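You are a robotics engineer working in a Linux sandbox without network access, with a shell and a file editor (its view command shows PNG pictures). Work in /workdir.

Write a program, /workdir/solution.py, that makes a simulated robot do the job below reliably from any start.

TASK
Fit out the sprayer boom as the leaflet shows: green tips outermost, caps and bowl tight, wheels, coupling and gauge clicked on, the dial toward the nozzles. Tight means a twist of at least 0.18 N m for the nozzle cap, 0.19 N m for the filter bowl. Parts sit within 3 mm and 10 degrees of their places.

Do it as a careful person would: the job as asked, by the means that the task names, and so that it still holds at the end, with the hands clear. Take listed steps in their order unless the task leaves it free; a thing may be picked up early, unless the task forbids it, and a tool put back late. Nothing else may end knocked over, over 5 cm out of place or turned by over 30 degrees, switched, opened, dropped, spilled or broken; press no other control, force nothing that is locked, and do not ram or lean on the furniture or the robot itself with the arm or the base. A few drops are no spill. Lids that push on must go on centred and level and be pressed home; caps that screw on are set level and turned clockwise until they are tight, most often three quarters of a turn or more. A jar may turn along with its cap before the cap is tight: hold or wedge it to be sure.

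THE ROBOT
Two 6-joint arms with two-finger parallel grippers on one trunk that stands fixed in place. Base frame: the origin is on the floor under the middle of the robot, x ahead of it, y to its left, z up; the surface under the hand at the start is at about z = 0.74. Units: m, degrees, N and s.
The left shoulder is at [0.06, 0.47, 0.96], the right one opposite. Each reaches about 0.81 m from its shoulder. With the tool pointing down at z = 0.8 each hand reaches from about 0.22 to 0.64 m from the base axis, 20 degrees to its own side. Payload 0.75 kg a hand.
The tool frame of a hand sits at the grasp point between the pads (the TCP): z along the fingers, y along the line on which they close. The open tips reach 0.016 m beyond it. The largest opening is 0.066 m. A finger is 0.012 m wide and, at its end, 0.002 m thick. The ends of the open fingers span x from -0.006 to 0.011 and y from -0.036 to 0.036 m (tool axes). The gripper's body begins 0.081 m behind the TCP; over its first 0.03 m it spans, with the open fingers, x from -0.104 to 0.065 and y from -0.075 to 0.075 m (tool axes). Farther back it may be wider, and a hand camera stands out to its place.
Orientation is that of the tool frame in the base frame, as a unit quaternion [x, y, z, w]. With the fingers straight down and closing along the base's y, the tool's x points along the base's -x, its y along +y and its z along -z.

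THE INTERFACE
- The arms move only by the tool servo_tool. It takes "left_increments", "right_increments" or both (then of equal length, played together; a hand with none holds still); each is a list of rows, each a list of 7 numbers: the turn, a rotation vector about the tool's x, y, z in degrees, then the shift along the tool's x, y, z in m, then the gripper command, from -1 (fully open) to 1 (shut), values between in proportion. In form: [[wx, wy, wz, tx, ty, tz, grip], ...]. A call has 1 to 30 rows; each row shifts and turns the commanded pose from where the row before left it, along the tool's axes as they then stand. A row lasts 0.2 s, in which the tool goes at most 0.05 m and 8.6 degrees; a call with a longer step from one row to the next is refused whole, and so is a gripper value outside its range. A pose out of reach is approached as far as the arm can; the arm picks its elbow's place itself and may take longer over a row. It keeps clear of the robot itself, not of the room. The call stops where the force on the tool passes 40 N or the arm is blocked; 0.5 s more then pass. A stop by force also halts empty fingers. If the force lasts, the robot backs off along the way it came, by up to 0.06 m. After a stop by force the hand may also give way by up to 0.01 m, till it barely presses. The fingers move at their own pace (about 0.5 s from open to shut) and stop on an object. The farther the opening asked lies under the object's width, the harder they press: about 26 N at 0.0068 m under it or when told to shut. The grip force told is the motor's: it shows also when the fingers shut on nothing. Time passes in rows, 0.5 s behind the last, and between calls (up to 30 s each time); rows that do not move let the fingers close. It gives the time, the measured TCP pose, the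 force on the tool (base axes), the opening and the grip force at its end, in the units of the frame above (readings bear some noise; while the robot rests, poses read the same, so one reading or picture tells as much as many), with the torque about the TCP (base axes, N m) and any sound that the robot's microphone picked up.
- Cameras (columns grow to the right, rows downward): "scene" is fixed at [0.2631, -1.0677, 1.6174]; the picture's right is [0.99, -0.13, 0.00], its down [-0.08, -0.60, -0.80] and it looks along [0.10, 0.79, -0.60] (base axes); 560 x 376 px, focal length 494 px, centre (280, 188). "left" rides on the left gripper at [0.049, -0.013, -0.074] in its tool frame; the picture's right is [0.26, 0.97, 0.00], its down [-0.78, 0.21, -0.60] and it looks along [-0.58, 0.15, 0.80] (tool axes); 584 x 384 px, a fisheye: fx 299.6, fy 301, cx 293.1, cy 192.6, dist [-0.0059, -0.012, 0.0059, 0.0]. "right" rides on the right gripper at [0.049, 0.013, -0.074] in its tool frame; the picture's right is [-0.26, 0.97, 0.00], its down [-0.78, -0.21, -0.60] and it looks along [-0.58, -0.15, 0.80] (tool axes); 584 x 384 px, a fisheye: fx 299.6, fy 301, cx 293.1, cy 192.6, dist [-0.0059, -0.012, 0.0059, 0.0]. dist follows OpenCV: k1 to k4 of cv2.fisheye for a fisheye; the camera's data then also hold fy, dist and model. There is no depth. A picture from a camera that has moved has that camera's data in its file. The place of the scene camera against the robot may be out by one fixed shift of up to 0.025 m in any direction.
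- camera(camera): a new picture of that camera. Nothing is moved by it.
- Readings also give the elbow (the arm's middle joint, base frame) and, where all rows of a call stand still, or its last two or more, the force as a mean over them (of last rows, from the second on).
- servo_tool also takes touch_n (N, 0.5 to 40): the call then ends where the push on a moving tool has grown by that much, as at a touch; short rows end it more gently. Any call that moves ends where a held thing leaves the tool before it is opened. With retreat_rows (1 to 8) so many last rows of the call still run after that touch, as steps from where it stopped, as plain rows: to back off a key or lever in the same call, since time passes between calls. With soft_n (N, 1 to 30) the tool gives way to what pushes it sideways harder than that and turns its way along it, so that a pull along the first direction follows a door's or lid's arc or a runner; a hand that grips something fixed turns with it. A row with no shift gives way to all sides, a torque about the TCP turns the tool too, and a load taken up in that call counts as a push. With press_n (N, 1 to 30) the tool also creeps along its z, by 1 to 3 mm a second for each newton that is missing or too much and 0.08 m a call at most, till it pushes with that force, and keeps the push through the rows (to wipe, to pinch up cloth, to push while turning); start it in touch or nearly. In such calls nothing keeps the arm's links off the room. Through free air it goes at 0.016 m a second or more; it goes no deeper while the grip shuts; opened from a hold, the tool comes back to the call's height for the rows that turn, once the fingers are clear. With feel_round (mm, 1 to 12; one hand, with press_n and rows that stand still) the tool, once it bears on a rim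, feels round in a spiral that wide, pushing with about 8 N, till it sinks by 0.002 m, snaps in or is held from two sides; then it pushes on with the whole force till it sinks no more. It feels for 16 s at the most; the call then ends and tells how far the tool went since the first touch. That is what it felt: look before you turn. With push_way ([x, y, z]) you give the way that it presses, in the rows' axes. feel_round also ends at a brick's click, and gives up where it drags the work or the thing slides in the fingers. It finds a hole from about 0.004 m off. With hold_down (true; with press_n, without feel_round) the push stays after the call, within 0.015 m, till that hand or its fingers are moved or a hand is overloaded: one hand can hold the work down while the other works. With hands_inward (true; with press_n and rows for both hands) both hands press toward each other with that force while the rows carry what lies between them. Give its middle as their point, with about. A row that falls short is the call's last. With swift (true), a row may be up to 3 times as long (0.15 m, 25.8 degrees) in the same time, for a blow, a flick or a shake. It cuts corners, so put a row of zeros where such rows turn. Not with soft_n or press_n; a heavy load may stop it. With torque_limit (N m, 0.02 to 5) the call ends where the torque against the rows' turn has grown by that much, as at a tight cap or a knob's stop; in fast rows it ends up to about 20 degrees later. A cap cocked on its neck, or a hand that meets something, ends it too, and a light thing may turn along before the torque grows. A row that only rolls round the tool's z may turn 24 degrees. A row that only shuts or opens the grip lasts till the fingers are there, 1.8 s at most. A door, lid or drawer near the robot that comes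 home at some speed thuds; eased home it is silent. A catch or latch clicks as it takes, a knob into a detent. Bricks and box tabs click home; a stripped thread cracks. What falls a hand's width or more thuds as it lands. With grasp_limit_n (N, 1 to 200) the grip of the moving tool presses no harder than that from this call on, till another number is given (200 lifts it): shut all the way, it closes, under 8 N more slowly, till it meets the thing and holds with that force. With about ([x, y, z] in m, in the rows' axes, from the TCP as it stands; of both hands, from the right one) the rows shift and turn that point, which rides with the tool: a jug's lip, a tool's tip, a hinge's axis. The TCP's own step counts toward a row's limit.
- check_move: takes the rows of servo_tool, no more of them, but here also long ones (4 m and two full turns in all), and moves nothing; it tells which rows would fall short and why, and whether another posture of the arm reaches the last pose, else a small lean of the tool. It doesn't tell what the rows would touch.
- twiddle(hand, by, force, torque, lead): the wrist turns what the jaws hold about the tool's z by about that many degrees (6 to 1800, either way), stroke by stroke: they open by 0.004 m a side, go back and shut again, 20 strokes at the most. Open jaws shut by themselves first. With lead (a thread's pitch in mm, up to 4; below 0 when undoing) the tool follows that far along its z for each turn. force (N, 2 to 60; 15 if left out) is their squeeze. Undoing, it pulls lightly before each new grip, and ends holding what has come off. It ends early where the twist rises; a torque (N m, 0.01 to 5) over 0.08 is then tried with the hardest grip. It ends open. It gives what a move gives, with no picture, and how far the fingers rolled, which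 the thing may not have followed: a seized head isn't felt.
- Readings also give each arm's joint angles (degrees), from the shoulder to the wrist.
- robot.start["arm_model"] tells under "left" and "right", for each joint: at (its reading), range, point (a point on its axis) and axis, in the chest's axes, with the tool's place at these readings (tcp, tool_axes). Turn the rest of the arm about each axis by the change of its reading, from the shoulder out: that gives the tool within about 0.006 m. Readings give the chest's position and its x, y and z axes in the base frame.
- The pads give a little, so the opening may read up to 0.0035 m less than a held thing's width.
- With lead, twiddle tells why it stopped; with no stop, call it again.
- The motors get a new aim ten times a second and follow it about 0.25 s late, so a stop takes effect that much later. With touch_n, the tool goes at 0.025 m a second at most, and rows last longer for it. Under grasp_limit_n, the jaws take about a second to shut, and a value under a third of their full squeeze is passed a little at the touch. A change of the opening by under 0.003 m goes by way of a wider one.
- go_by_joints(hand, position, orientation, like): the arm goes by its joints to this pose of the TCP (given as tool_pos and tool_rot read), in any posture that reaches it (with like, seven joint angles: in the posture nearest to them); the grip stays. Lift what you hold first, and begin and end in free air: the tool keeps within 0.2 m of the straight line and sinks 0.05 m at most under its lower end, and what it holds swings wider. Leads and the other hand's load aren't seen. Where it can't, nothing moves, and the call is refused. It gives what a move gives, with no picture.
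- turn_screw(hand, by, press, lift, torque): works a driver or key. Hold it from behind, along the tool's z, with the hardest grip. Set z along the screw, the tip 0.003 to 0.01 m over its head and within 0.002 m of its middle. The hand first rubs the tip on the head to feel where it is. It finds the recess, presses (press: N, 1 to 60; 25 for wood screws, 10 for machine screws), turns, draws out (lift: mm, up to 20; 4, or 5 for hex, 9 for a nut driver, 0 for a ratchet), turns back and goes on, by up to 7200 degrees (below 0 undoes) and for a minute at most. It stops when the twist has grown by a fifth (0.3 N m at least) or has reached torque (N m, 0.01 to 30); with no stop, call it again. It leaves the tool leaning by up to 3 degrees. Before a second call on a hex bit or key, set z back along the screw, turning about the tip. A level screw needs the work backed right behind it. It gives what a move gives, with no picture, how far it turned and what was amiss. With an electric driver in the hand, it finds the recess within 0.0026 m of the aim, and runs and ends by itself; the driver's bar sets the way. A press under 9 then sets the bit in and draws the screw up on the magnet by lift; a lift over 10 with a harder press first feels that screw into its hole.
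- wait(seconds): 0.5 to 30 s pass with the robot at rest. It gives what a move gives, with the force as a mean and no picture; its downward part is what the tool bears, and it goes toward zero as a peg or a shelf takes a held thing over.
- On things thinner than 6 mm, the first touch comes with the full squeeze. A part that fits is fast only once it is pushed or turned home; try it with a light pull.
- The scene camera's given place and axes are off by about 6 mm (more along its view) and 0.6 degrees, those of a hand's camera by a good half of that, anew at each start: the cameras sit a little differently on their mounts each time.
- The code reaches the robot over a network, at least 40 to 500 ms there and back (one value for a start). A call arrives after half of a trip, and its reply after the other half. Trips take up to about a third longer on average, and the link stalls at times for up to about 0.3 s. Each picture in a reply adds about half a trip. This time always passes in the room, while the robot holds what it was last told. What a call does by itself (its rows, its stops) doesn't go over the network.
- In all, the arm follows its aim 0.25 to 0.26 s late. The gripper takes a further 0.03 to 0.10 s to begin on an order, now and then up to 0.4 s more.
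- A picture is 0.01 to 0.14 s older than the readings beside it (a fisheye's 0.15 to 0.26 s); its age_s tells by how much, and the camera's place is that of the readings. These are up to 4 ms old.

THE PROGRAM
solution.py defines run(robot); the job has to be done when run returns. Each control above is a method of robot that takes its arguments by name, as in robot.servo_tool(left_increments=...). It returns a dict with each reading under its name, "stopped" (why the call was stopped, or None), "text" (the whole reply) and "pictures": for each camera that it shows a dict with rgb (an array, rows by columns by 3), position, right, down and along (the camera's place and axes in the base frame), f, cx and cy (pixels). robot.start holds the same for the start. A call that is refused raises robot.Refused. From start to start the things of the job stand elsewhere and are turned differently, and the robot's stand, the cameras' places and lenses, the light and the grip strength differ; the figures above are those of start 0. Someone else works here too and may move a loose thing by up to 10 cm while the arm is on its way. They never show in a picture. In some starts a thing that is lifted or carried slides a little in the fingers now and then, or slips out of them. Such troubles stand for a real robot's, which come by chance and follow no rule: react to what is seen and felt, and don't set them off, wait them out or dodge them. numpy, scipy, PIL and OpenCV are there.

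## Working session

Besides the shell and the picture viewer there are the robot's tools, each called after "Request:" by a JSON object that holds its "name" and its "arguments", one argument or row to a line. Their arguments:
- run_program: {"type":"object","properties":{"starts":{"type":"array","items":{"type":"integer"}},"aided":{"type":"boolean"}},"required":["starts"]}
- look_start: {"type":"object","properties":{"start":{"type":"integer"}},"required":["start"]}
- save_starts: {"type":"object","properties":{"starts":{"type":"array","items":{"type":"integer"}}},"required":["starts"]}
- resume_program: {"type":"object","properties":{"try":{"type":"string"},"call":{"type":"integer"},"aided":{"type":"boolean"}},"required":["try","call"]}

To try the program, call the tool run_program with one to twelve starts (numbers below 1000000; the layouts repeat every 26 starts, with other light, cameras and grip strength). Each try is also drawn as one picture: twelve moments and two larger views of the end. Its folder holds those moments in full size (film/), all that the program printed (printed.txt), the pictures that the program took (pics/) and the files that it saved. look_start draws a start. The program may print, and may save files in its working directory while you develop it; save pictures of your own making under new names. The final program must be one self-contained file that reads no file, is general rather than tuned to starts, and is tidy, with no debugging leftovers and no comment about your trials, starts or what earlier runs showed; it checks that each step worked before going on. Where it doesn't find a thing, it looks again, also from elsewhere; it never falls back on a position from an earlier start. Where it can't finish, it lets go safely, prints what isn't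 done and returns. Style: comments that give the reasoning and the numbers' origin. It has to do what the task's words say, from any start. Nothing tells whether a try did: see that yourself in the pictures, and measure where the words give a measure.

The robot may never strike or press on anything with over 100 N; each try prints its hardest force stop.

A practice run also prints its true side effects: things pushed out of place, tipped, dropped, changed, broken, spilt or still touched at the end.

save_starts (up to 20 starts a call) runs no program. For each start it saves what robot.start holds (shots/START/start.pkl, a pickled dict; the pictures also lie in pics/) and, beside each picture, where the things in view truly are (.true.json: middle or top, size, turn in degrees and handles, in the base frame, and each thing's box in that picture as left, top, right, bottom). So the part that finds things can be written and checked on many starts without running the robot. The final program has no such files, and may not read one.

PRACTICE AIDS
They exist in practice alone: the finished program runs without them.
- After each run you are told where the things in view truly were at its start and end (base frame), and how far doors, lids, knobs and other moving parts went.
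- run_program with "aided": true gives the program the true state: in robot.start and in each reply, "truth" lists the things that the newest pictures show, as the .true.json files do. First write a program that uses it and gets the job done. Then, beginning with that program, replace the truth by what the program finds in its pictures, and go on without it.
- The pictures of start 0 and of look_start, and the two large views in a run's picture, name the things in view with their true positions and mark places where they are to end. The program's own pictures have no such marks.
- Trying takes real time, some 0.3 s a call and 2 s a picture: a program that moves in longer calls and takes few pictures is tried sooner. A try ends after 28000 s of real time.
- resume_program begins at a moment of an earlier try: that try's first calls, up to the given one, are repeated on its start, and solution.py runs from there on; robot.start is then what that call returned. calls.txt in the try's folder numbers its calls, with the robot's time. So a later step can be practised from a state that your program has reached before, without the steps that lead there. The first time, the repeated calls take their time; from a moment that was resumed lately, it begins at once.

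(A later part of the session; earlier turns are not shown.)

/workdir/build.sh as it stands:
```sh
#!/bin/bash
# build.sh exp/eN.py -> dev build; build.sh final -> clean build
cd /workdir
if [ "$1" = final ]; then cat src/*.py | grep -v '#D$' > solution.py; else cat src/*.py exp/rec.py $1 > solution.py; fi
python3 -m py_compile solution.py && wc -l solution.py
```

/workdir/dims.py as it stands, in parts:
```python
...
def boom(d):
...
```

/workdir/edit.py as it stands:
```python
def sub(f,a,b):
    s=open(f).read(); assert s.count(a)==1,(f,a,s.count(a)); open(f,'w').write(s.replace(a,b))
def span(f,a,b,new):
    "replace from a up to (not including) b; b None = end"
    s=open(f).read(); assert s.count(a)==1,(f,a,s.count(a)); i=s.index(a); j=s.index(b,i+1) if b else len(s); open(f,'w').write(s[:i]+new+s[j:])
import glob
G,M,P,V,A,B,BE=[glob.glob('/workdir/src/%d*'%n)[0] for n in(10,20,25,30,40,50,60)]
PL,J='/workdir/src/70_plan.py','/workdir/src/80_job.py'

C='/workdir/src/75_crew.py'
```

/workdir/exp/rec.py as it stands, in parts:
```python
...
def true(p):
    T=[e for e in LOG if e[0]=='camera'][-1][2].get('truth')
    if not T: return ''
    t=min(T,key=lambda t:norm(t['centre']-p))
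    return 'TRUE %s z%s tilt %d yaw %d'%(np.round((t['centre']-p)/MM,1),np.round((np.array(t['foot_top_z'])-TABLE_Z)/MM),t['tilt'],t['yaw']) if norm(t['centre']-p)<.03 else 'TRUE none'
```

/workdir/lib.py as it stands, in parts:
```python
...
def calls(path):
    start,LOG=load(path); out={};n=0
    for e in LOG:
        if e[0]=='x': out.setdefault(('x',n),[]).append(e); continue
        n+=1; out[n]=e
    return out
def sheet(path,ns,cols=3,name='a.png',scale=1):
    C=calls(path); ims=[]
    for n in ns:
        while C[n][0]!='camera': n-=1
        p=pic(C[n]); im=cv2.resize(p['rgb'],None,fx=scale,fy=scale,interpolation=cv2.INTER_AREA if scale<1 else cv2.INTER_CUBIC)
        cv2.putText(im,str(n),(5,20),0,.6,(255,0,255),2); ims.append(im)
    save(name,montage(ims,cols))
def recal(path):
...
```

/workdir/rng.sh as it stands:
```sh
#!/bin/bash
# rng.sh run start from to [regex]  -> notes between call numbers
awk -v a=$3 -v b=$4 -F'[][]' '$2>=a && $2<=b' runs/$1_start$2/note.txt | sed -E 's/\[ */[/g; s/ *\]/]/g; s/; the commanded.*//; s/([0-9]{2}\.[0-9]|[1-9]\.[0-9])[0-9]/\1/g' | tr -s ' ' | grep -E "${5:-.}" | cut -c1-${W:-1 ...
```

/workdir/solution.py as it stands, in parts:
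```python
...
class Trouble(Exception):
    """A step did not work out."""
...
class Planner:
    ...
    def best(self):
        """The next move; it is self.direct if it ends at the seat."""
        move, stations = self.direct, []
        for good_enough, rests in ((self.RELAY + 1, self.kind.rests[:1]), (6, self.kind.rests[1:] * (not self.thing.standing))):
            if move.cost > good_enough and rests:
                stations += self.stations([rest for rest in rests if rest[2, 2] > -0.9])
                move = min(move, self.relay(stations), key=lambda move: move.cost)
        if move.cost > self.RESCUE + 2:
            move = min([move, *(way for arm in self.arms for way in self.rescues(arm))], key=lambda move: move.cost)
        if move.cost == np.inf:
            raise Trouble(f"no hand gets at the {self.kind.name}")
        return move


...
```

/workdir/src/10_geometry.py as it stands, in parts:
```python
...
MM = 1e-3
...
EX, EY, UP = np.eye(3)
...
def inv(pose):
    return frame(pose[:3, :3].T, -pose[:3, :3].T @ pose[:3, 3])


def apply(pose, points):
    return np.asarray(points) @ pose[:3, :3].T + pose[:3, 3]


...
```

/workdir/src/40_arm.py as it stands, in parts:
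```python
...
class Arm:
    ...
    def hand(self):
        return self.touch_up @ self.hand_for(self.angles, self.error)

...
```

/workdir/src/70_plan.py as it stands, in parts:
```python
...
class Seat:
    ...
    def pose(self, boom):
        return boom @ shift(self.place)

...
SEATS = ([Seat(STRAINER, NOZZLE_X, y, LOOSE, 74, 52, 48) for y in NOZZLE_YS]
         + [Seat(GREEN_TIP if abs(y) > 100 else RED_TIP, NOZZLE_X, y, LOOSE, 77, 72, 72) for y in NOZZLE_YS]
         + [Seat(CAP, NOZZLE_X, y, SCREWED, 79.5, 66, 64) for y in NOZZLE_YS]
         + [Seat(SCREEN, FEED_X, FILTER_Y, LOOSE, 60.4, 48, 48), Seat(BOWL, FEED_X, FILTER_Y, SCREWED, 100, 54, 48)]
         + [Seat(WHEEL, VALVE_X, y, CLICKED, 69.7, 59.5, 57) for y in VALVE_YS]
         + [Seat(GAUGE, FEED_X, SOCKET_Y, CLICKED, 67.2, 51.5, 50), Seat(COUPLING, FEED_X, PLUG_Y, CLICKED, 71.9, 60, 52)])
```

```bash
cd /workdir && python3 - <<'E'
from edit import *
sub(PL,"""        if move.cost == np.inf:
            raise Trouble(f"no hand gets at the {self.kind.name}")
        return move
""","""        return move
""")
E
./build.sh exp/e6.py && cat > lint.py <<'E'
import ast,builtins,sys,symtable,re
src=open('solution.py').read(); top=symtable.symtable(src,'s','exec'); defined={s.get_name() for s in top.get_symbols() if s.is_assigned() or s.is_imported() or s.is_namespace()}
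def walk(t):
    for s in t.get_symbols():
        if s.is_referenced() and s.is_global() and s.get_name() not in defined and not hasattr(builtins,s.get_name()): print('undefined',s.get_name(),t.get_name())
    for c in t.get_children(): walk(c)
walk(top)
tree=ast.parse(src); import numpy as np,cv2,itertools,functools,contextlib,collections,copy
made={n.attr for n in ast.walk(tree) if isinstance(n,ast.Attribute) and isinstance(n.ctx,ast.Store)}|{n.name for n in ast.walk(tree) if isinstance(n,(ast.FunctionDef,ast.ClassDef))}|{t.id for c in ast.walk(tree) if isinstance(c,(ast.ClassDef,ast.Module)) for a in c.body if isinstance(a,ast.Assign) for t in ast.walk(a.targets[0]) if isinstance(t,ast.Name)}
known=set().union(*(dir(m) for m in(np,np.linalg,np.ndarray,cv2,itertools,functools,contextlib,collections,copy,re,list,dict,set,str)))
used={n.attr for n in ast.walk(tree) if isinstance(n,ast.Attribute) and isinstance(n.ctx,ast.Load)}; names={n.id for n in ast.walk(tree) if isinstance(n,ast.Name) and isinstance(n.ctx,ast.Load)}
print('unknown attrs',sorted(used-made-known)); print('unused',sorted(made-used-names))
E
python3 lint.py
```

```text
2156 solution.py
unknown attrs ['_replace', 'as_matrix', 'as_rotvec', 'camera', 'cost', 'end', 'equations', 'format_exc', 'from_matrix', 'from_quat', 'from_rotvec', 'process_time', 'servo_tool', 'simplices', 'time', 'x']
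unused ['__getattr__', 'heading_to']
```

Request:
{"name": "run_program", "arguments": {
  "starts": [27,30,31,38,43,44,28,6,13,14,15,16],
  "aided": true
}}

```text
start 27: the program ran to its end; ended at 2043 s after 1018 calls; force stops 0; side effects: none; picture: runs/013_start27/film.png
truly, at the start (base frame, m): nozzle strainer middle [0.332, 0.248, 0.754], turned -83.0 degrees; green spray tip middle [0.499, -0.071, 0.761], turned -109.0 degrees; nozzle strainer middle [0.618, 0.125, 0.754], turned 45.0 degrees; red spray tip middle [0.416, 0.136, 0.748], turned -121.0 degrees; nozzle strainer middle [0.489, 0.41, 0.754], turned -81.0 degrees; red spray tip middle [0.606, -0.025, 0.751], turned -60.0 degrees; nozzle strainer middle [0.336, -0.034, 0.754], turned 23.0 degrees; green spray tip middle [0.624, 0.046, 0.751], turned -176.0 degrees; filter screen middle [0.615, -0.236, 0.766], turned 88.0 degrees; nozzle cap middle [0.342, 0.296, 0.749], turned -172.0 degrees; nozzle cap middle [0.375, 0.151, 0.749], turned -84.0 degrees; nozzle cap middle [0.679, 0.144, 0.749], turned 91.0 degrees; nozzle cap middle [0.295, 0.145, 0.749], turned 133.0 degrees; filter bowl middle [0.366, -0.359, 0.77], turned 80.0 degrees; valve wheel middle [0.316, -0.11, 0.75], turned 111.0 degrees; valve wheel middle [0.622, -0.185, 0.75], turned 66.0 degrees
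truly, at the end (base frame, m): green spray tip middle [0.435, -0.23, 0.823], turned 118.0 degrees; red spray tip middle [0.384, 0.016, 0.751], turned -140.0 degrees; red spray tip middle [0.436, -0.13, 0.823], turned -9.0 degrees; nozzle strainer middle [0.435, -0.03, 0.802], turned 1.0 degrees; nozzle cap middle [0.435, -0.23, 0.813], turned 89.0 degrees; nozzle cap middle [0.435, -0.03, 0.81], turned -73.0 degrees; nozzle cap middle [0.435, -0.13, 0.813], turned -76.0 degrees; nozzle cap middle [0.435, 0.07, 0.813], turned -132.0 degrees; filter bowl middle [0.519, -0.038, 0.819], turned 37.0 degrees; valve wheel middle [0.478, 0.02, 0.809], turned 132.0 degrees; valve wheel middle [0.478, -0.18, 0.809], turned 39.0 degrees; pressure gauge middle [0.519, -0.112, 0.829], turned -90.0 degrees; hose coupling middle [0.519, 0.085, 0.815], turned -166.0 degrees; gauge block middle [0.535, -0.44, 0.75], turned -90.0 degrees
Setback: the strainer has slid too far in the fingers.
Setback: the right hand has met something.
Setback: the cap is not in the hand as it should be.
The boom is fitted out.

start 30: the program ran to its end; ended at 2015 s after 910 calls; force stops 0; side effects: none; picture: runs/013_start30/film.png
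truly, at the start (base frame, m): nozzle strainer middle [0.354, 0.093, 0.754], turned 105.0 degrees; green spray tip middle [0.388, 0.145, 0.751], turned -81.0 degrees; nozzle strainer middle [0.59, 0.162, 0.754], turned -17.0 degrees; nozzle strainer middle [0.598, 0.208, 0.754], turned 113.0 degrees; red spray tip middle [0.549, 0.049, 0.761], turned -23.0 degrees; nozzle strainer middle [0.62, -0.03, 0.754], turned 106.0 degrees; green spray tip middle [0.63, 0.092, 0.751], turned 64.0 degrees; filter screen middle [0.294, -0.316, 0.766], turned 106.0 degrees; nozzle cap middle [0.282, 0.057, 0.749], turned 6.0 degrees; nozzle cap middle [0.423, 0.389, 0.749], turned -153.0 degrees; nozzle cap middle [0.369, 0.311, 0.749], turned 150.0 degrees; nozzle cap middle [0.303, 0.126, 0.749], turned -69.0 degrees; filter bowl middle [0.315, -0.171, 0.77], turned -155.0 degrees; valve wheel middle [0.483, -0.346, 0.75], turned 129.0 degrees; valve wheel middle [0.378, -0.371, 0.75], turned 13.0 degrees; pressure gauge middle [0.307, -0.237, 0.778], turned 9.0 degrees
truly, at the end (base frame, m): red spray tip middle [0.435, -0.03, 0.823], turned 2.0 degrees; red spray tip middle [0.435, -0.13, 0.823], turned 145.0 degrees; green spray tip middle [0.435, -0.229, 0.823], turned -46.0 degrees; nozzle cap middle [0.435, -0.03, 0.813], turned -176.0 degrees; nozzle cap middle [0.435, -0.23, 0.813], turned 97.0 degrees; nozzle cap middle [0.435, -0.13, 0.813], turned -75.0 degrees; nozzle cap middle [0.435, 0.07, 0.813], turned 134.0 degrees; filter bowl middle [0.519, -0.038, 0.819], turned -100.0 degrees; valve wheel middle [0.478, 0.02, 0.809], turned 83.0 degrees; valve wheel middle [0.478, -0.18, 0.809], turned -96.0 degrees; pressure gauge middle [0.519, -0.112, 0.829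], turned -91.0 degrees; hose coupling middle [0.519, 0.085, 0.815], turned 17.0 degrees; gauge block middle [0.535, -0.44, 0.75], turned -90.0 degrees; tip block middle [0.45, 0.245, 0.747], turned -90.0 degrees
Setback: the cap is no longer where it was.
Setback: the gauge is no longer where it was.
The boom is fitted out.

start 31: the program ran to its end; ended at 2185 s after 987 calls; force stops 0; side effects: none; picture: runs/013_start31/film.png
truly, at the start (base frame, m): nozzle strainer middle [0.342, 0.354, 0.754], turned -33.0 degrees; green spray tip middle [0.282, 0.046, 0.751], turned 2.0 degrees; nozzle strainer middle [0.519, 0.465, 0.754], turned -172.0 degrees; red spray tip middle [0.317, 0.418, 0.751], turned -75.0 degrees; nozzle strainer middle [0.61, 0.186, 0.754], turned 44.0 degrees; red spray tip middle [0.632, 0.389, 0.751], turned 151.0 degrees; nozzle strainer middle [0.621, 0.018, 0.754], turned -168.0 degrees; green spray tip middle [0.498, 0.326, 0.748], turned 63.0 degrees; filter screen middle [0.375, -0.412, 0.766], turned -46.0 degrees; nozzle cap middle [0.331, 0.213, 0.749], turned -156.0 degrees; nozzle cap middle [0.357, 0.134, 0.749], turned 136.0 degrees; nozzle cap middle [0.607, 0.322, 0.749], turned -155.0 degrees; nozzle cap middle [0.327, 0.283, 0.749], turned -92.0 degrees; filter bowl middle [0.397, -0.267, 0.77], turned 176.0 degrees; valve wheel middle [0.311, -0.155, 0.75], turned -51.0 degrees; valve wheel middle [0.46, -0.28, 0.75], turned -60.0 degrees
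truly, at the end (base frame, m): red spray tip middle [0.435, -0.03, 0.823], turned 135.0 degrees; green spray tip middle [0.435, -0.13, 0.823], turned 120.0 degrees; nozzle cap middle [0.435, 0.07, 0.813], turned 58.0 degrees; nozzle cap middle [0.435, -0.13, 0.813], turned -165.0 degrees; nozzle cap middle [0.435, -0.03, 0.813], turned -125.0 degrees; nozzle cap middle [0.435, 0.17, 0.813], turned -55.0 degrees; filter bowl middle [0.519, 0.062, 0.819], turned -126.0 degrees; valve wheel middle [0.478, 0.12, 0.809], turned 49.0 degrees; valve wheel middle [0.478, -0.08, 0.809], turned -132.0 degrees; pressure gauge middle [0.519, -0.012, 0.829], turned -90.0 degrees; hose coupling middle [0.519, 0.185, 0.815], turned 127.0 degrees; tip block middle [0.45, 0.345, 0.747], turned -90.0 degrees; strainer block middle [0.535, 0.345, 0.748], turned -90.0 degrees; gauge block middle [0.535, -0.34, 0.75], turned -90.0 degrees
Setback: the strainer is no longer where it was.
Setback: the strainer has slid too far in the fingers.
The boom is fitted out.

start 38: the program ran to its end; ended at 1956 s after 958 calls; force stops 0; side effects: none; picture: runs/013_start38/film.png
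truly, at the start (base frame, m): nozzle strainer middle [0.401, 0.369, 0.754], turned 145.0 degrees; green spray tip middle [0.584, 0.018, 0.748], turned -91.0 degrees; nozzle strainer middle [0.637, 0.02, 0.754], turned 3.0 degrees; red spray tip middle [0.601, 0.186, 0.751], turned 110.0 degrees; nozzle strainer middle [0.352, 0.06, 0.754], turned -157.0 degrees; red spray tip middle [0.487, -0.008, 0.761], turned -152.0 degrees; nozzle strainer middle [0.601, 0.111, 0.754], turned -169.0 degrees; green spray tip middle [0.393, 0.304, 0.751], turned -58.0 degrees; filter screen middle [0.629, -0.242, 0.766], turned -154.0 degrees; nozzle cap middle [0.373, 0.17, 0.749], turned -167.0 degrees; nozzle cap middle [0.639, 0.39, 0.749], turned 178.0 degrees; nozzle cap middle [0.333, -0.027, 0.749], turned -172.0 degrees; nozzle cap middle [0.319, -0.128, 0.749], turned -112.0 degrees; filter bowl middle [0.58, -0.357, 0.77], turned -78.0 degrees; valve wheel middle [0.356, -0.227, 0.75], turned -38.0 degrees; valve wheel middle [0.323, -0.388, 0.75], turned 143.0 degrees
truly, at the end (base frame, m): green spray tip middle [0.435, -0.23, 0.823], turned -169.0 degrees; red spray tip middle [0.435, -0.03, 0.823], turned 85.0 degrees; red spray tip middle [0.435, -0.13, 0.823], turned 169.0 degrees; nozzle cap middle [0.435, 0.07, 0.813], turned -37.0 degrees; nozzle cap middle [0.435, -0.23, 0.813], turned 102.0 degrees; nozzle cap middle [0.435, -0.13, 0.813], turned 103.0 degrees; nozzle cap middle [0.435, -0.03, 0.813], turned 47.0 degrees; filter bowl middle [0.519, -0.038, 0.819], turned 16.0 degrees; valve wheel middle [0.478, 0.02, 0.809], turned -97.0 degrees; valve wheel middle [0.478, -0.18, 0.809], turned 106.0 degrees; pressure gauge middle [0.519, -0.112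, 0.829], turned -90.0 degrees; hose coupling middle [0.519, 0.085, 0.815], turned 28.0 degrees; gauge block middle [0.535, -0.44, 0.75], turned -90.0 degrees; tip block middle [0.45, 0.245, 0.747], turned -90.0 degrees
Setback: the strainer has slid too far in the fingers.
Setback: the left hand has met something.
The boom is fitted out.

start 43: the program ran to its end; ended at 1651 s after 824 calls; force stops 0; side effects: none; picture: runs/013_start43/film.png
truly, at the start (base frame, m): nozzle strainer middle [0.383, 0.434, 0.754], turned -110.0 degrees; green spray tip middle [0.285, 0.524, 0.751], turned -53.0 degrees; nozzle strainer middle [0.38, 0.571, 0.754], turned -12.0 degrees; red spray tip middle [0.31, 0.19, 0.751], turned 84.0 degrees; nozzle strainer middle [0.323, 0.395, 0.754], turned 87.0 degrees; red spray tip middle [0.404, 0.266, 0.761], turned -128.0 degrees; nozzle strainer middle [0.566, 0.264, 0.754], turned -3.0 degrees; green spray tip middle [0.308, 0.243, 0.751], turned 149.0 degrees; filter screen middle [0.311, -0.023, 0.766], turned 11.0 degrees; nozzle cap middle [0.327, 0.446, 0.749], turned -69.0 degrees; nozzle cap middle [0.382, 0.624, 0.749], turned -35.0 degrees; nozzle cap middle [0.625, 0.254, 0.749], turned 94.0 degrees; nozzle cap middle [0.606, 0.166, 0.749], turned -50.0 degrees; filter bowl middle [0.326, 0.108, 0.77], turned 38.0 degrees; valve wheel middle [0.599, -0.032, 0.75], turned 168.0 degrees; valve wheel middle [0.389, -0.202, 0.75], turned -151.0 degrees
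truly, at the end (base frame, m): green spray tip middle [0.435, -0.029, 0.823], turned 112.0 degrees; red spray tip middle [0.435, 0.171, 0.823], turned 81.0 degrees; red spray tip middle [0.435, 0.07, 0.823], turned -126.0 degrees; green spray tip middle [0.435, 0.27, 0.823], turned 140.0 degrees; nozzle cap middle [0.435, 0.17, 0.813], turned -69.0 degrees; nozzle cap middle [0.435, 0.27, 0.813], turned -27.0 degrees; nozzle cap middle [0.435, 0.07, 0.813], turned -137.0 degrees; nozzle cap middle [0.435, -0.03, 0.813], turned 80.0 degrees; filter bowl middle [0.519, 0.162, 0.819], turned 4.0 degrees; valve wheel middle [0.478, 0.02, 0.809], turned -156.0 degrees; valve wheel middle [0.478, 0.22, 0.809], turned -108.0 degrees; pressure gauge middle [0.519, 0.088, 0.829], turned -90.0 degrees; hose coupling middle [0.519, 0.285, 0.815], turned 5.0 degrees; tip block middle [0.45, 0.445, 0.747], turned -90.0 degrees; strainer block middle [0.535, 0.445, 0.748], turned -90.0 degrees
The boom is fitted out.

start 44: the program ran to its end; ended at 2020 s after 971 calls; force stops 0; side effects: none; picture: runs/013_start44/film.png
truly, at the start (base frame, m): nozzle strainer middle [0.638, 0.204, 0.754], turned 4.0 degrees; green spray tip middle [0.277, -0.023, 0.751], turned -162.0 degrees; nozzle strainer middle [0.409, 0.314, 0.754], turned -49.0 degrees; red spray tip middle [0.486, 0.121, 0.748], turned 107.0 degrees; nozzle strainer middle [0.706, 0.246, 0.754], turned -157.0 degrees; red spray tip middle [0.622, 0.136, 0.751], turned 70.0 degrees; nozzle strainer middle [0.64, -0.029, 0.754], turned 75.0 degrees; green spray tip middle [0.586, -0.037, 0.751], turned 87.0 degrees; filter screen middle [0.584, -0.348, 0.766], turned 58.0 degrees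; nozzle cap middle [0.285, 0.229, 0.749], turned 116.0 degrees; nozzle cap middle [0.308, 0.331, 0.749], turned 115.0 degrees; nozzle cap middle [0.31, -0.208, 0.749], turned -102.0 degrees; nozzle cap middle [0.488, 0.356, 0.749], turned 3.0 degrees; filter bowl middle [0.439, -0.561, 0.77], turned 149.0 degrees; valve wheel middle [0.346, -0.051, 0.75], turned -122.0 degrees; valve wheel middle [0.335, -0.332, 0.75], turned -36.0 degrees
truly, at the end (base frame, m): red spray tip middle [0.435, -0.179, 0.823], turned 37.0 degrees; red spray tip middle [0.436, -0.08, 0.823], turned 54.0 degrees; nozzle cap middle [0.435, -0.18, 0.813], turned -39.0 degrees; nozzle cap middle [0.435, -0.28, 0.813], turned -61.0 degrees; nozzle cap middle [0.435, -0.08, 0.813], turned 140.0 degrees; nozzle cap middle [0.435, 0.02, 0.813], turned 54.0 degrees; filter bowl middle [0.519, -0.088, 0.819], turned -114.0 degrees; valve wheel middle [0.478, -0.03, 0.809], turned -134.0 degrees; valve wheel middle [0.478, -0.23, 0.809], turned -60.0 degrees; pressure gauge middle [0.519, -0.162, 0.829], turned -91.0 degrees; hose coupling middle [0.519, 0.035, 0.815], turned -100.0 degrees; gauge block middle [0.535, -0.49, 0.75], turned -90.0 degrees
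Setback: the strainer has slid too far in the fingers.
Setback: the strainer is no longer where it was.
Setback: the green tip is not in the hand as it should be.
The boom is fitted out.

start 28: the program ran to its end; ended at 2348 s after 1032 calls; force stops 0; side effects: none; picture: runs/013_start28/film.png
truly, at the start (base frame, m): nozzle strainer middle [0.314, 0.146, 0.754], turned -139.0 degrees; green spray tip middle [0.402, 0.035, 0.761], turned -51.0 degrees; nozzle strainer middle [0.414, 0.536, 0.754], turned -22.0 degrees; red spray tip middle [0.281, 0.421, 0.751], turned 166.0 degrees; nozzle strainer middle [0.729, 0.316, 0.754], turned -96.0 degrees; red spray tip middle [0.369, 0.47, 0.751], turned 87.0 degrees; nozzle strainer middle [0.657, 0.142, 0.754], turned -173.0 degrees; green spray tip middle [0.366, 0.276, 0.751], turned 64.0 degrees; filter screen middle [0.314, -0.033, 0.766], turned -17.0 degrees; nozzle cap middle [0.38, 0.337, 0.749], turned -142.0 degrees; nozzle cap middle [0.312, 0.059, 0.749], turned 60.0 degrees; nozzle cap middle [0.478, 0.488, 0.749], turned 28.0 degrees; nozzle cap middle [0.308, 0.292, 0.749], turned -8.0 degrees; filter bowl middle [0.354, -0.265, 0.77], turned 26.0 degrees; valve wheel middle [0.657, -0.068, 0.75], turned 2.0 degrees; valve wheel middle [0.479, -0.218, 0.75], turned -119.0 degrees
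truly, at the end (base frame, m): green spray tip middle [0.435, -0.13, 0.823], turned -62.0 degrees; red spray tip middle [0.435, -0.029, 0.823], turned 1.0 degrees; red spray tip middle [0.435, 0.07, 0.823], turned -168.0 degrees; nozzle cap middle [0.435, 0.17, 0.813], turned 56.0 degrees; nozzle cap middle [0.435, 0.07, 0.813], turned 112.0 degrees; nozzle cap middle [0.435, -0.03, 0.813], turned 95.0 degrees; nozzle cap middle [0.435, -0.13, 0.813], turned -132.0 degrees; filter bowl middle [0.519, 0.062, 0.819], turned 24.0 degrees; valve wheel middle [0.478, -0.08, 0.809], turned -72.0 degrees; pressure gauge middle [0.519, -0.012, 0.829], turned -90.0 degrees; hose coupling middle [0.519, 0.185, 0.815], turned -74.0 degrees; tip block middle [0.45, 0.345, 0.747], turned -90.0 degrees; strainer block middle [0.535, 0.345, 0.748], turned -90.0 degrees
Setback: the strainer at 50 mm along the boom does not go on.
Setback: the strainer at -50 mm along the boom does not go on.
The boom is fitted out.

start 6: the program ran to its end; ended at 1786 s after 884 calls; force stops 0; side effects: none; picture: runs/013_start6/film.png
truly, at the start (base frame, m): nozzle strainer middle [0.36, 0.236, 0.754], turned -30.0 degrees; green spray tip middle [0.337, 0.294, 0.751], turned -137.0 degrees; red spray tip middle [0.289, 0.35, 0.751], turned 56.0 degrees; nozzle strainer middle [0.3, -0.023, 0.754], turned -68.0 degrees; red spray tip middle [0.308, 0.188, 0.751], turned -117.0 degrees; nozzle strainer middle [0.577, -0.161, 0.754], turned -5.0 degrees; green spray tip middle [0.468, 0.128, 0.751], turned 178.0 degrees; filter screen middle [0.355, -0.319, 0.766], turned 143.0 degrees; nozzle cap middle [0.364, 0.178, 0.749], turned 128.0 degrees; nozzle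 cap middle [0.295, 0.069, 0.749], turned 118.0 degrees; nozzle cap middle [0.689, 0.213, 0.749], turned 100.0 degrees; nozzle cap middle [0.611, -0.044, 0.749], turned 132.0 degrees; filter bowl middle [0.33, -0.122, 0.77], turned 17.0 degrees; valve wheel middle [0.356, 0.085, 0.75], turned -103.0 degrees; valve wheel middle [0.437, -0.432, 0.75], turned -144.0 degrees; pressure gauge middle [0.414, -0.368, 0.778], turned 2.0 degrees
truly, at the end (base frame, m): green spray tip middle [0.435, 0.07, 0.823], turned -15.0 degrees; red spray tip middle [0.435, -0.13, 0.823], turned 22.0 degrees; red spray tip middle [0.434, -0.029, 0.823], turned 157.0 degrees; green spray tip middle [0.435, -0.23, 0.823], turned 172.0 degrees; nozzle cap middle [0.435, -0.03, 0.813], turned -27.0 degrees; nozzle cap middle [0.435, 0.07, 0.813], turned -27.0 degrees; nozzle cap middle [0.435, -0.13, 0.813], turned -161.0 degrees; nozzle cap middle [0.435, -0.23, 0.813], turned 4.0 degrees; filter bowl middle [0.519, -0.038, 0.819], turned 78.0 degrees; valve wheel middle [0.478, 0.02, 0.809], turned 180.0 degrees; valve wheel middle [0.478, -0.18, 0.809], turned 145.0 degrees; pressure gauge middle [0.519, -0.112, 0.829], turned -90.0 degrees; hose coupling middle [0.519, 0.085, 0.815], turned -84.0 degrees; gauge block middle [0.535, -0.44, 0.75], turned -90.0 degrees; tip block middle [0.45, 0.245, 0.747], turned -90.0 degrees
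The boom is fitted out.

start 13: the program ran to its end; ended at 1874 s after 900 calls; force stops 0; side effects: none; picture: runs/013_start13/film.png
truly, at the start (base frame, m): nozzle strainer middle [0.654, 0.453, 0.754], turned 138.0 degrees; green spray tip middle [0.289, 0.503, 0.751], turned -103.0 degrees; nozzle strainer middle [0.373, 0.431, 0.754], turned 145.0 degrees; red spray tip middle [0.372, 0.491, 0.751], turned 0.0 degrees; nozzle strainer middle [0.498, 0.274, 0.754], turned -31.0 degrees; red spray tip middle [0.473, -0.007, 0.761], turned 75.0 degrees; nozzle strainer middle [0.629, 0.142, 0.754], turned -152.0 degrees; green spray tip middle [0.386, 0.325, 0.751], turned -63.0 degrees; filter screen middle [0.334, -0.039, 0.766], turned -34.0 degrees; nozzle cap middle [0.332, 0.326, 0.749], turned 103.0 degrees; nozzle cap middle [0.331, 0.088, 0.749], turned 168.0 degrees; nozzle cap middle [0.313, 0.225, 0.749], turned 13.0 degrees; nozzle cap middle [0.619, 0.244, 0.749], turned 179.0 degrees; filter bowl middle [0.627, -0.218, 0.77], turned -106.0 degrees; valve wheel middle [0.448, -0.196, 0.75], turned 169.0 degrees; valve wheel middle [0.294, -0.152, 0.75], turned 55.0 degrees
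truly, at the end (base frame, m): nozzle strainer middle [0.435, 0.02, 0.802], turned -89.0 degrees; green spray tip middle [0.435, -0.08, 0.823], turned -55.0 degrees; red spray tip middle [0.435, 0.12, 0.823], turned 94.0 degrees; red spray tip middle [0.473, -0.007, 0.761], turned 75.0 degrees; green spray tip middle [0.435, 0.22, 0.823], turned -122.0 degrees; nozzle cap middle [0.435, 0.22, 0.813], turned 114.0 degrees; nozzle cap middle [0.435, -0.08, 0.813], turned -53.0 degrees; nozzle cap middle [0.435, 0.12, 0.813], turned 99.0 degrees; nozzle cap middle [0.619, 0.244, 0.749], turned 179.0 degrees; filter bowl middle [0.519, 0.112, 0.819], turned -141.0 degrees; valve wheel middle [0.478, -0.03, 0.809], turned 95.0 degrees; valve wheel middle [0.478, 0.17, 0.809], turned 0.0 degrees; pressure gauge middle [0.519, 0.038, 0.829], turned -90.0 degrees; hose coupling middle [0.519, 0.235, 0.815], turned -5.0 degrees; tip block middle [0.45, 0.395, 0.747], turned -90.0 degrees; strainer block middle [0.535, 0.395, 0.748], turned -90.0 degrees
Setback: the strainer at -50 mm along the boom does not go on.
Setback: the left hand has met something.
Setback: the right hand has met something.
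Setback: the right hand has met something.
Setback: the right hand has met something.
Setback: the right hand has met something.
Setback: the left hand has met something.
Setback: the left hand has met something.
Setback: the right hand has met something.
Not done: red tip at -50 mm along the boom; cap at -50 mm along the boom.

start 14: the program ran to its end; ended at 2087 s after 938 calls; force stops 0; side effects: none; picture: runs/013_start14/film.png
truly, at the start (base frame, m): nozzle strainer middle [0.539, 0.518, 0.754], turned 176.0 degrees; green spray tip middle [0.375, 0.476, 0.751], turned 16.0 degrees; nozzle strainer middle [0.716, 0.283, 0.754], turned -144.0 degrees; red spray tip middle [0.366, 0.244, 0.751], turned 1.0 degrees; nozzle strainer middle [0.359, 0.069, 0.754], turned -150.0 degrees; red spray tip middle [0.63, 0.352, 0.751], turned 84.0 degrees; nozzle strainer middle [0.324, 0.024, 0.754], turned 130.0 degrees; green spray tip middle [0.554, 0.467, 0.751], turned -148.0 degrees; filter screen middle [0.647, 0.144, 0.766], turned -107.0 degrees; nozzle cap middle [0.432, 0.503, 0.749], turned 56.0 degrees; nozzle cap middle [0.598, 0.285, 0.749], turned -5.0 degrees; nozzle cap middle [0.375, 0.302, 0.749], turned 52.0 degrees; nozzle cap middle [0.297, 0.222, 0.749], turned -20.0 degrees; filter bowl middle [0.705, -0.362, 0.77], turned -49.0 degrees; valve wheel middle [0.607, -0.226, 0.75], turned -19.0 degrees; valve wheel middle [0.338, -0.31, 0.75], turned 179.0 degrees
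truly, at the end (base frame, m): green spray tip middle [0.435, 0.17, 0.823], turned 12.0 degrees; red spray tip middle [0.435, 0.071, 0.823], turned 80.0 degrees; red spray tip middle [0.434, -0.03, 0.823], turned -8.0 degrees; green spray tip middle [0.435, -0.13, 0.823], turned -159.0 degrees; nozzle cap middle [0.435, 0.17, 0.813], turned 56.0 degrees; nozzle cap middle [0.435, -0.03, 0.813], turned 92.0 degrees; nozzle cap middle [0.435, 0.07, 0.813], turned 37.0 degrees; nozzle cap middle [0.435, -0.13, 0.813], turned -42.0 degrees; filter bowl middle [0.519, 0.062, 0.819], turned -121.0 degrees; valve wheel middle [0.478, 0.12, 0.809], turned -156.0 degrees; valve wheel middle [0.478, -0.08, 0.809], turned -121.0 degrees; pressure gauge middle [0.519, -0.012, 0.829], turned -90.0 degrees; hose coupling middle [0.519, 0.185, 0.815], turned -46.0 degrees; tip block middle [0.45, 0.345, 0.747], turned -90.0 degrees; strainer block middle [0.535, 0.345, 0.748], turned -90.0 degrees; gauge block middle [0.535, -0.34, 0.75], turned -90.0 degrees
The boom is fitted out.

start 15: the program ran to its end; ended at 2270 s after 978 calls; force stops 0; side effects: none; picture: runs/013_start15/film.png
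truly, at the start (base frame, m): nozzle strainer middle [0.302, 0.438, 0.754], turned -33.0 degrees; green spray tip middle [0.375, 0.192, 0.751], turned 144.0 degrees; nozzle strainer middle [0.475, 0.438, 0.754], turned -72.0 degrees; red spray tip middle [0.325, 0.172, 0.751], turned -159.0 degrees; nozzle strainer middle [0.304, 0.011, 0.754], turned 21.0 degrees; red spray tip middle [0.525, 0.376, 0.751], turned 150.0 degrees; nozzle strainer middle [0.313, -0.068, 0.754], turned 95.0 degrees; green spray tip middle [0.705, 0.14, 0.751], turned 26.0 degrees; filter screen middle [0.314, -0.423, 0.766], turned 83.0 degrees; nozzle cap middle [0.357, 0.327, 0.749], turned 141.0 degrees; nozzle cap middle [0.332, 0.257, 0.749], turned 35.0 degrees; nozzle cap middle [0.344, 0.113, 0.749], turned 105.0 degrees; nozzle cap middle [0.616, 0.159, 0.749], turned -6.0 degrees; filter bowl middle [0.341, -0.279, 0.77], turned -127.0 degrees; valve wheel middle [0.315, -0.146, 0.75], turned -179.0 degrees; valve wheel middle [0.384, -0.17, 0.75], turned -18.0 degrees
truly, at the end (base frame, m): red spray tip middle [0.435, -0.03, 0.823], turned -101.0 degrees; red spray tip middle [0.435, -0.13, 0.823], turned 148.0 degrees; green spray tip middle [0.435, -0.229, 0.823], turned -44.0 degrees; nozzle cap middle [0.435, -0.13, 0.813], turned -114.0 degrees; nozzle cap middle [0.435, 0.07, 0.813], turned -102.0 degrees; nozzle cap middle [0.435, -0.03, 0.813], turned 179.0 degrees; nozzle cap middle [0.435, -0.23, 0.813], turned -67.0 degrees; filter bowl middle [0.519, -0.038, 0.819], turned -61.0 degrees; valve wheel middle [0.478, 0.02, 0.809], turned -144.0 degrees; valve wheel middle [0.478, -0.18, 0.809], turned -60.0 degrees; pressure gauge middle [0.519, -0.112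, 0.829], turned -91.0 degrees; hose coupling middle [0.519, 0.085, 0.815], turned 130.0 degrees; gauge block middle [0.535, -0.44, 0.75], turned -90.0 degrees; tip block middle [0.45, 0.245, 0.747], turned -90.0 degrees
Setback: the cap has slid too far in the fingers.
The boom is fitted out.

start 16: the program ran to its end; ended at 1738 s after 849 calls; force stops 0; side effects: none; picture: runs/013_start16/film.png
truly, at the start (base frame, m): nozzle strainer middle [0.661, 0.155, 0.754], turned 93.0 degrees; green spray tip middle [0.6, 0.148, 0.751], turned -61.0 degrees; nozzle strainer middle [0.32, 0.135, 0.754], turned -90.0 degrees; red spray tip middle [0.472, -0.005, 0.761], turned -25.0 degrees; nozzle strainer middle [0.339, 0.215, 0.754], turned 178.0 degrees; red spray tip middle [0.538, 0.423, 0.751], turned 93.0 degrees; nozzle strainer middle [0.56, 0.08, 0.754], turned 21.0 degrees; green spray tip middle [0.39, 0.224, 0.751], turned -22.0 degrees; filter screen middle [0.337, -0.446, 0.766], turned 164.0 degrees; nozzle cap middle [0.489, 0.384, 0.749], turned -63.0 degrees; nozzle cap middle [0.371, 0.306, 0.749], turned -159.0 degrees; nozzle cap middle [0.319, 0.054, 0.749], turned -180.0 degrees; nozzle cap middle [0.339, -0.157, 0.749], turned 66.0 degrees; filter bowl middle [0.444, -0.387, 0.77], turned -1.0 degrees; valve wheel middle [0.607, -0.056, 0.75], turned 109.0 degrees; valve wheel middle [0.616, -0.183, 0.75], turned -84.0 degrees
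truly, at the end (base frame, m): green spray tip middle [0.435, -0.23, 0.823], turned -44.0 degrees; red spray tip middle [0.435, -0.13, 0.823], turned -43.0 degrees; red spray tip middle [0.435, -0.03, 0.823], turned 130.0 degrees; nozzle cap middle [0.435, 0.07, 0.813], turned -41.0 degrees; nozzle cap middle [0.435, -0.23, 0.813], turned 104.0 degrees; nozzle cap middle [0.435, -0.13, 0.813], turned -41.0 degrees; nozzle cap middle [0.435, -0.03, 0.813], turned -172.0 degrees; filter bowl middle [0.519, -0.038, 0.819], turned 114.0 degrees; valve wheel middle [0.478, -0.18, 0.809], turned -12.0 degrees; valve wheel middle [0.478, 0.02, 0.809], turned -84.0 degrees; pressure gauge middle [0.519, -0.112, 0.829], turned -90.0 degrees; hose coupling middle [0.519, 0.085, 0.815], turned 148.0 degrees; gauge block middle [0.535, -0.44, 0.75], turned -90.0 degrees; tip block middle [0.45, 0.245, 0.747], turned -90.0 degrees
Setback: no hand gets at the red tip.
The boom is fitted out.
```

```bash
cd /workdir && cp -r src bak/src_013
W=200 ./rng.sh 013 27 150 560 'SEAT.*tip|pick .*tip|REVIEW.*tip|TROUBLE|heard|REVIEW cap' | sed -E 's/array//g'
```

```text
[199] SEAT green tip at 150 mm along the boom 1 t 461.8
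[199] pick green tip [0.62 0.04 0.75] left direct 3.4 pitch 42 lean 42 open 19.8
[220] REVIEW green tip at 150 mm along the boom 1 (([-0.37, 0.49, -0.94]), 0) home True fast True TRUE [2. 4.5 -0.1] z[72. 94.] tilt 0 yaw 113
[220] SEAT red tip at 50 mm along the boom 1 t 508.4
[220] pick red tip [0.42 0.13 0.75] left direct 0.7 pitch 18 lean 18 open 19.8
[224] pick red tip [0.41 0.13 0.75] left rescue 11.0 pitch 107 lean 16 open 25.0
[244] pick red tip [0.4 0.22 0.75] left relay 39 6.0 pitch 83 lean 26 open 19.8
[263] pick red tip [0.32 -0.17 0.75] right direct 0.8 pitch 24 lean 16 open 19.8
[287] REVIEW red tip at 50 mm along the boom 1 (([0.22, 0.09, 0.17]), 1) home True fast True TRUE [2.8 3.5 -0.1] z[72. 94.] tilt 0 yaw 168
[287] SEAT red tip at -50 mm along the boom 1 t 691.4
[287] pick red tip [0.6 -0.03 0.75] right direct 4.2 pitch 42 lean 42 open 19.8
[306] REVIEW red tip at -50 mm along the boom 1 (([-0.09, -0.05, -0.96]), 0) home True fast True TRUE [3.6 3.5 -0.1] z[72. 94.] tilt 0 yaw -8
[306] SEAT green tip at -150 mm along the boom 1 t 732.9
[306] pick green tip [0.5 -0.07 0.76] right direct 7.7 pitch 24 lean 24 open 19.8
[310] pick green tip [0.5 -0.08 0.76] right direct 8.5 pitch 18 lean 18 open 19.8
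[320] TROUBLE the right hand has met something
[320] SEAT green tip at -150 mm along the boom 2 t 779.7
[320] pick green tip [0.5 -0.07 0.76] right rescue 13.8 pitch 29 lean 29 open 17.0
[339] pick green tip [0.35 0.01 0.75] right direct 0.2 pitch 6 lean 6 open 19.8
[362] REVIEW green tip at -150 mm along the boom 1 (([0.17, 0.04, 0.08]), 1) home True fast True TRUE [4.5 3.5 -0.1] z[72. 94.] tilt 0 yaw 119
[416] REVIEW cap at 150 mm along the boom 1 (([0.21, 0.01, 0.6]), 1) home True fast True TRUE [2. 3.5 -0.4] z[64. 83.] tilt 0 yaw -132
[501] TROUBLE the cap is not in the hand as it should be
[506] REVIEW cap at 50 mm along the boom 1 (([0.27, 0.15, -2.4]), 0) home True fast False TRUE [2.8 3.5 -3.3] z[61. 80.] tilt 0 yaw -72
[531] REVIEW cap at 50 mm along the boom 1 (([-0.34, -0.1 , -2.4]), 1) home True fast True TRUE [2.8 3.5 -3.3] z[61. 80.] tilt 0 yaw -73
```

```bash
cd /workdir && W=190 ./rng.sh 013 27 328 362 'pick|held|push|settle|shut|moved|over' | sed -E 's/array//g; s/pinch \[[^]]*\] //' | head -30; python3 -c "
from lib import *
sheet('runs/013_start27',[306,324,335,344,355,362,416,436,450],3,'a.png',.75)
"
```

```text
[328] shut 10.5 33.0 pinch [-1.4 -0.13 -4.2]
[330] held 0.49 w 10.5 dfoot [-0.52 0.29 -0.04] drot [-0.92 -0.7 0.58] TRUE [2.9 4.4 0.2] z[35. 57.] tilt 1 yaw -109
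[332] held 0.44 w 10.5 dfoot [-0.82 0.09 0.69] drot [-0.27 -1.6 0.23] TRUE [2.5 2.7 -1.] z[22. 44.] tilt 0 yaw -128
[333] settle [-1.7 0.42 2.3] [-2.8 -2.9 1.3]
[334] settle [-0.84 -2.0 1.9] [0.6 2.1 -1.7]
[335] settle [-0.05 -0.46 1.2] [2.6 5.2 -3.5]
[336] push foot [0.95 1.4 1.0] goal -1.0 F [-0.4, -0.3, 3.3] w 10.5
[339] pick green tip [0.35 0.01 0.75] right direct 0.2 pitch 6 lean 6 open 19.8
[343] moved [1.2 2.4 -0.35] [0.28 0.23 0.] tilt 0 TRUE [2.3 2.4 0.2] z[0. 22.] tilt 0 yaw -128
[344] settle [1.1 -1.2 1.5] [-4.2 -5.7 0.3]
[345] settle [0.21 -1.2 -0.59] [0.5 1. 1.5]
[346] settle [1.5 1.0 2.5] [3.4 6.3 -1.9]
[347] settle [1.4 1.6 0.69] [0.8 -0.4 -2.9]
[348] settle [-0.96 -1.5 -2.0] [-1.9 -2.2 -1.6]
[349] shut 10.2 33.2 pinch [1.0 1.4 -1.9]
[351] held 0.47 w 10.2 dfoot [-0.53 -1.8 0.5] drot [0.19 -1.2 0.03] TRUE [2.9 1.9 1.4] z[24. 46.] tilt 0 yaw -128
[354] held 0.2 w 10.2 dfoot [-0.5 0.06 0.35] drot [-0.32 -0.69 -0.03] TRUE [3.7 3.9 2.] z[90. 113.] tilt 2 yaw 118
[355] over foot [-1.2 -0.63 10.4] goal 10.6 F [-3.9, -3.0, -0.2] w 10.2
[356] over foot [0.51 0.91 8.7] goal 8.3 F [-0.4, -0.8, 1.4] w 10.2
[357] push foot [0.68 0.97 1.8] goal 0.79 F [-0.4, -0.9, 3.1] w 10.2
[362] pick cap [0.29 0.14 0.75] left direct 0.5 pitch 6 lean 6 open 39.0
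```

View /workdir/v/a.png

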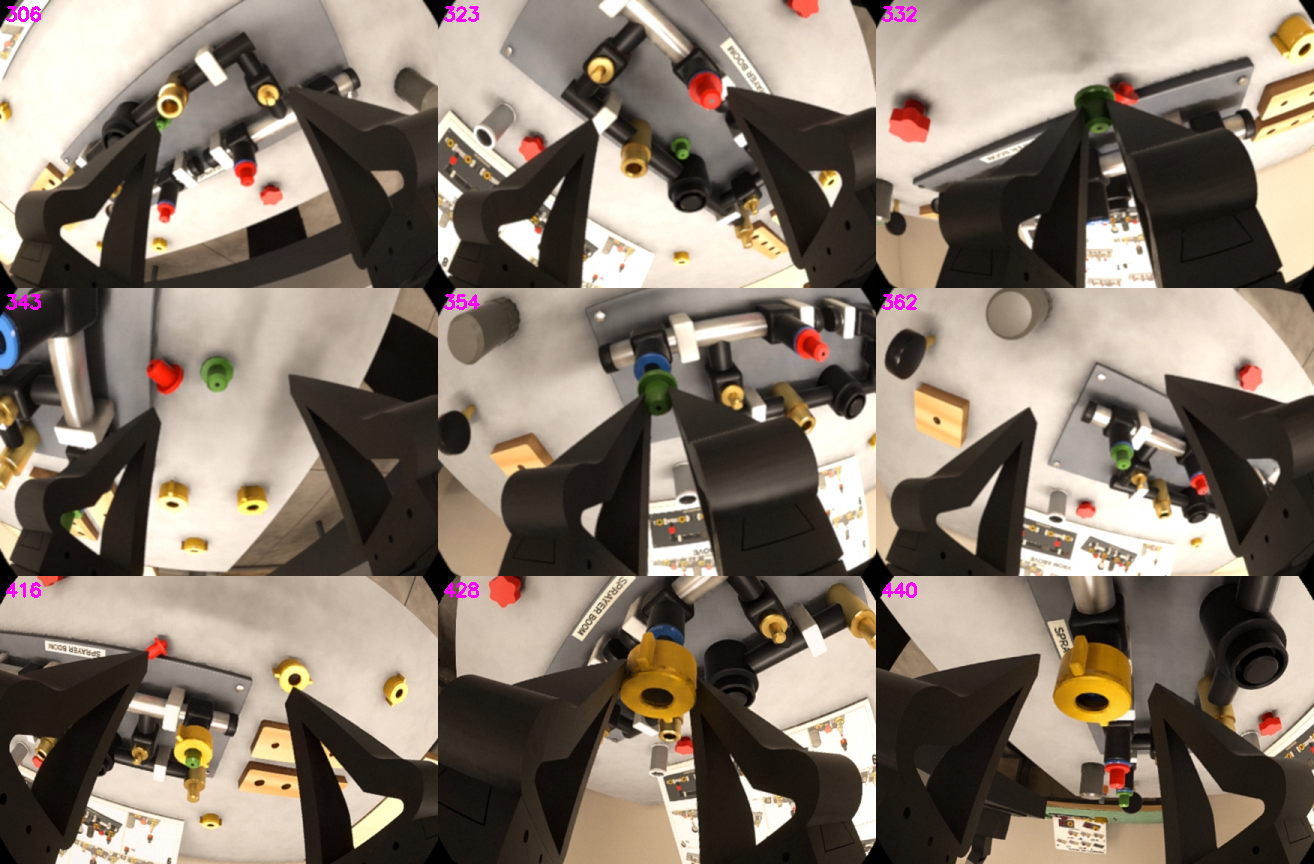

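```bash
cd /workdir && export OMP_NUM_THREADS=1 && python3 - <<'E'
from lib import *
path='runs/013_start27'; C=calls(path); arms,B,V=recal(path)
for n in range(300,345):
    if C[n][0]=='camera': print(n,C[n][1]['camera'],[(t['centre'],t['tilt']) for t in C[n][2]['truth'] if 'red' in t['name']])
for n in (330,332):
    a,v=V[n]; hand=C['x',n][0][1]@inv(a.mount); top=apply(SEATS[5].pose(B.pose),UP*22*MM)
    print(n,hand[:3,3]/MM,hand[:3,2],hand[:3,0],'tip top in hand',apply(inv(hand),top)/MM)
print(C[331][2]['text'][-400:], len(C[331][1]['right_increments']))
E
W=200 ./rng.sh 013 27 283 292
```

```text
306 right [([0.435, -0.03, 0.823], 0), ([0.435, -0.13, 0.823], 0)]
308 right [([0.435, -0.03, 0.823], 0), ([0.435, -0.13, 0.823], 0)]
310 right [([0.435, -0.03, 0.823], 0), ([0.435, -0.13, 0.823], 0)]
313 right [([0.435, -0.03, 0.823], 0), ([0.435, -0.13, 0.823], 0)]
315 right [([0.435, -0.03, 0.823], 0), ([0.435, -0.13, 0.823], 0)]
323 right [([0.384, 0.016, 0.751], 67), ([0.435, -0.13, 0.823], 0)]
325 right [([0.384, 0.016, 0.751], 67), ([0.435, -0.13, 0.823], 0)]
330 right [([0.384, 0.016, 0.751], 67), ([0.435, -0.13, 0.823], 0)]
332 right [([0.384, 0.016, 0.751], 67), ([0.435, -0.13, 0.823], 0)]
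341 right [([0.384, 0.016, 0.751], 67), ([0.435, -0.13, 0.823], 0)]
343 right [([0.384, 0.016, 0.751], 67), ([0.435, -0.13, 0.823], 0)]
330 [496.56 -76.05 787.7 ] [ 0.47  0.12 -0.88] [-0.87 -0.14 -0.48] tip top in hand [ 27.38  55.01 -65.76]
332 [351.3    5.54 776.19] [ 0.47 -0.06 -0.88] [-0.87  0.15 -0.48] tip top in hand [-103.39  -24.75  -10.3 ]
.1, 1.7]
right_mean force: [0.41, 1.06, 1.41]
right_wrist_torque: [-0.03, 0.02, 0.03]
right_width: 0.0105
right_grip_force: 33.2
right_joint angles: [68.9, 48.4, 0.0, 70.7, -33.0, 55.9, 96.5]
right_elbow: [0.1552, -0.224, 1.1151]
right joints allow a turn about the tool's z of: [70.0, -270.0]
chest position: [-0.0001, -0.0001, 0.9599]
chest axes: [[1.0, 0.0, 0.0], [0.0, 1.0, 0.0], [0.0, 0.0, 1.0]] 19
[287] boom 0.63 1348 [0.5 -0.16 -0.03] [-0.13 0.07 -0.09]
[287] seated 0.49 0.99 290 [0.22 0.09 0.17] [0.25 -0.67 0.04]
[287] seated 0.49 0.99 290 [0.18 0.06 0.24] [0.26 -0.67 0.16]
[287] seated 0.48 0.99 290 [0.14 0.03 0.31] [0.28 -0.68 -0.85]
[287] REVIEW red tip at 50 mm along the boom 1 (array([0.22, 0.09, 0.17]), 1) home True fast True TRUE [2.8 3.5 -0.1] z[72. 94.] tilt 0 yaw 168
[287] SEAT red tip at -50 mm along the boom 1 t 691.4
[287] pick red tip [0.6 -0.03 0.75] right direct 4.2 pitch 42 lean 42 open 19.8
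[289] boom 0.59 684 [0.84 -0.86 0.44] [0.12 -0.11 -0.]
[291] boom 0.4 163 [1.4 0.33 0.54] [0.14 0.11 0.18]
[291] guess 98 10 [(250, (0.76), (0.85)), (207, (0.32), (0.71))] [-0.39 -4.2 -0.64] 13
[291] guess 0 0 [(243, (0.59), (0.81)), (270, (0.59), (0.86))] [0.05 1.4 -0.81] 15
[291] guess 99 10 [(249, (0.75), (0.84)), (208, (0.31), (0.71))] [-0.34 -4.4 -0.63] 14
[291] guess 38 3 [(223, (0.35), (0.8)), (222, (0.26), (0.73))] [-2.2 2.0 -1.1] 22
[291] guess 39 2 [(220, (0.39), (0.78)), (227, (0.36), (0.81))] [-1.2 2.2 -0.88] 12
[291] guess 180 22 [(202, (0.36), (0.68)), (185, (0.28), (0.71))] [-3.5 -6.8 -0.15] 29
[291] moved [-0.72 2.7 -0.33] [0.37 -0.13 0.] tilt 0 TRUE [2.7 3.7 0.8] z[0. 22.] tilt 0 yaw -60
[292] settle [1.8 -0.14 1.1] [1.1 0.3 1.3]
```

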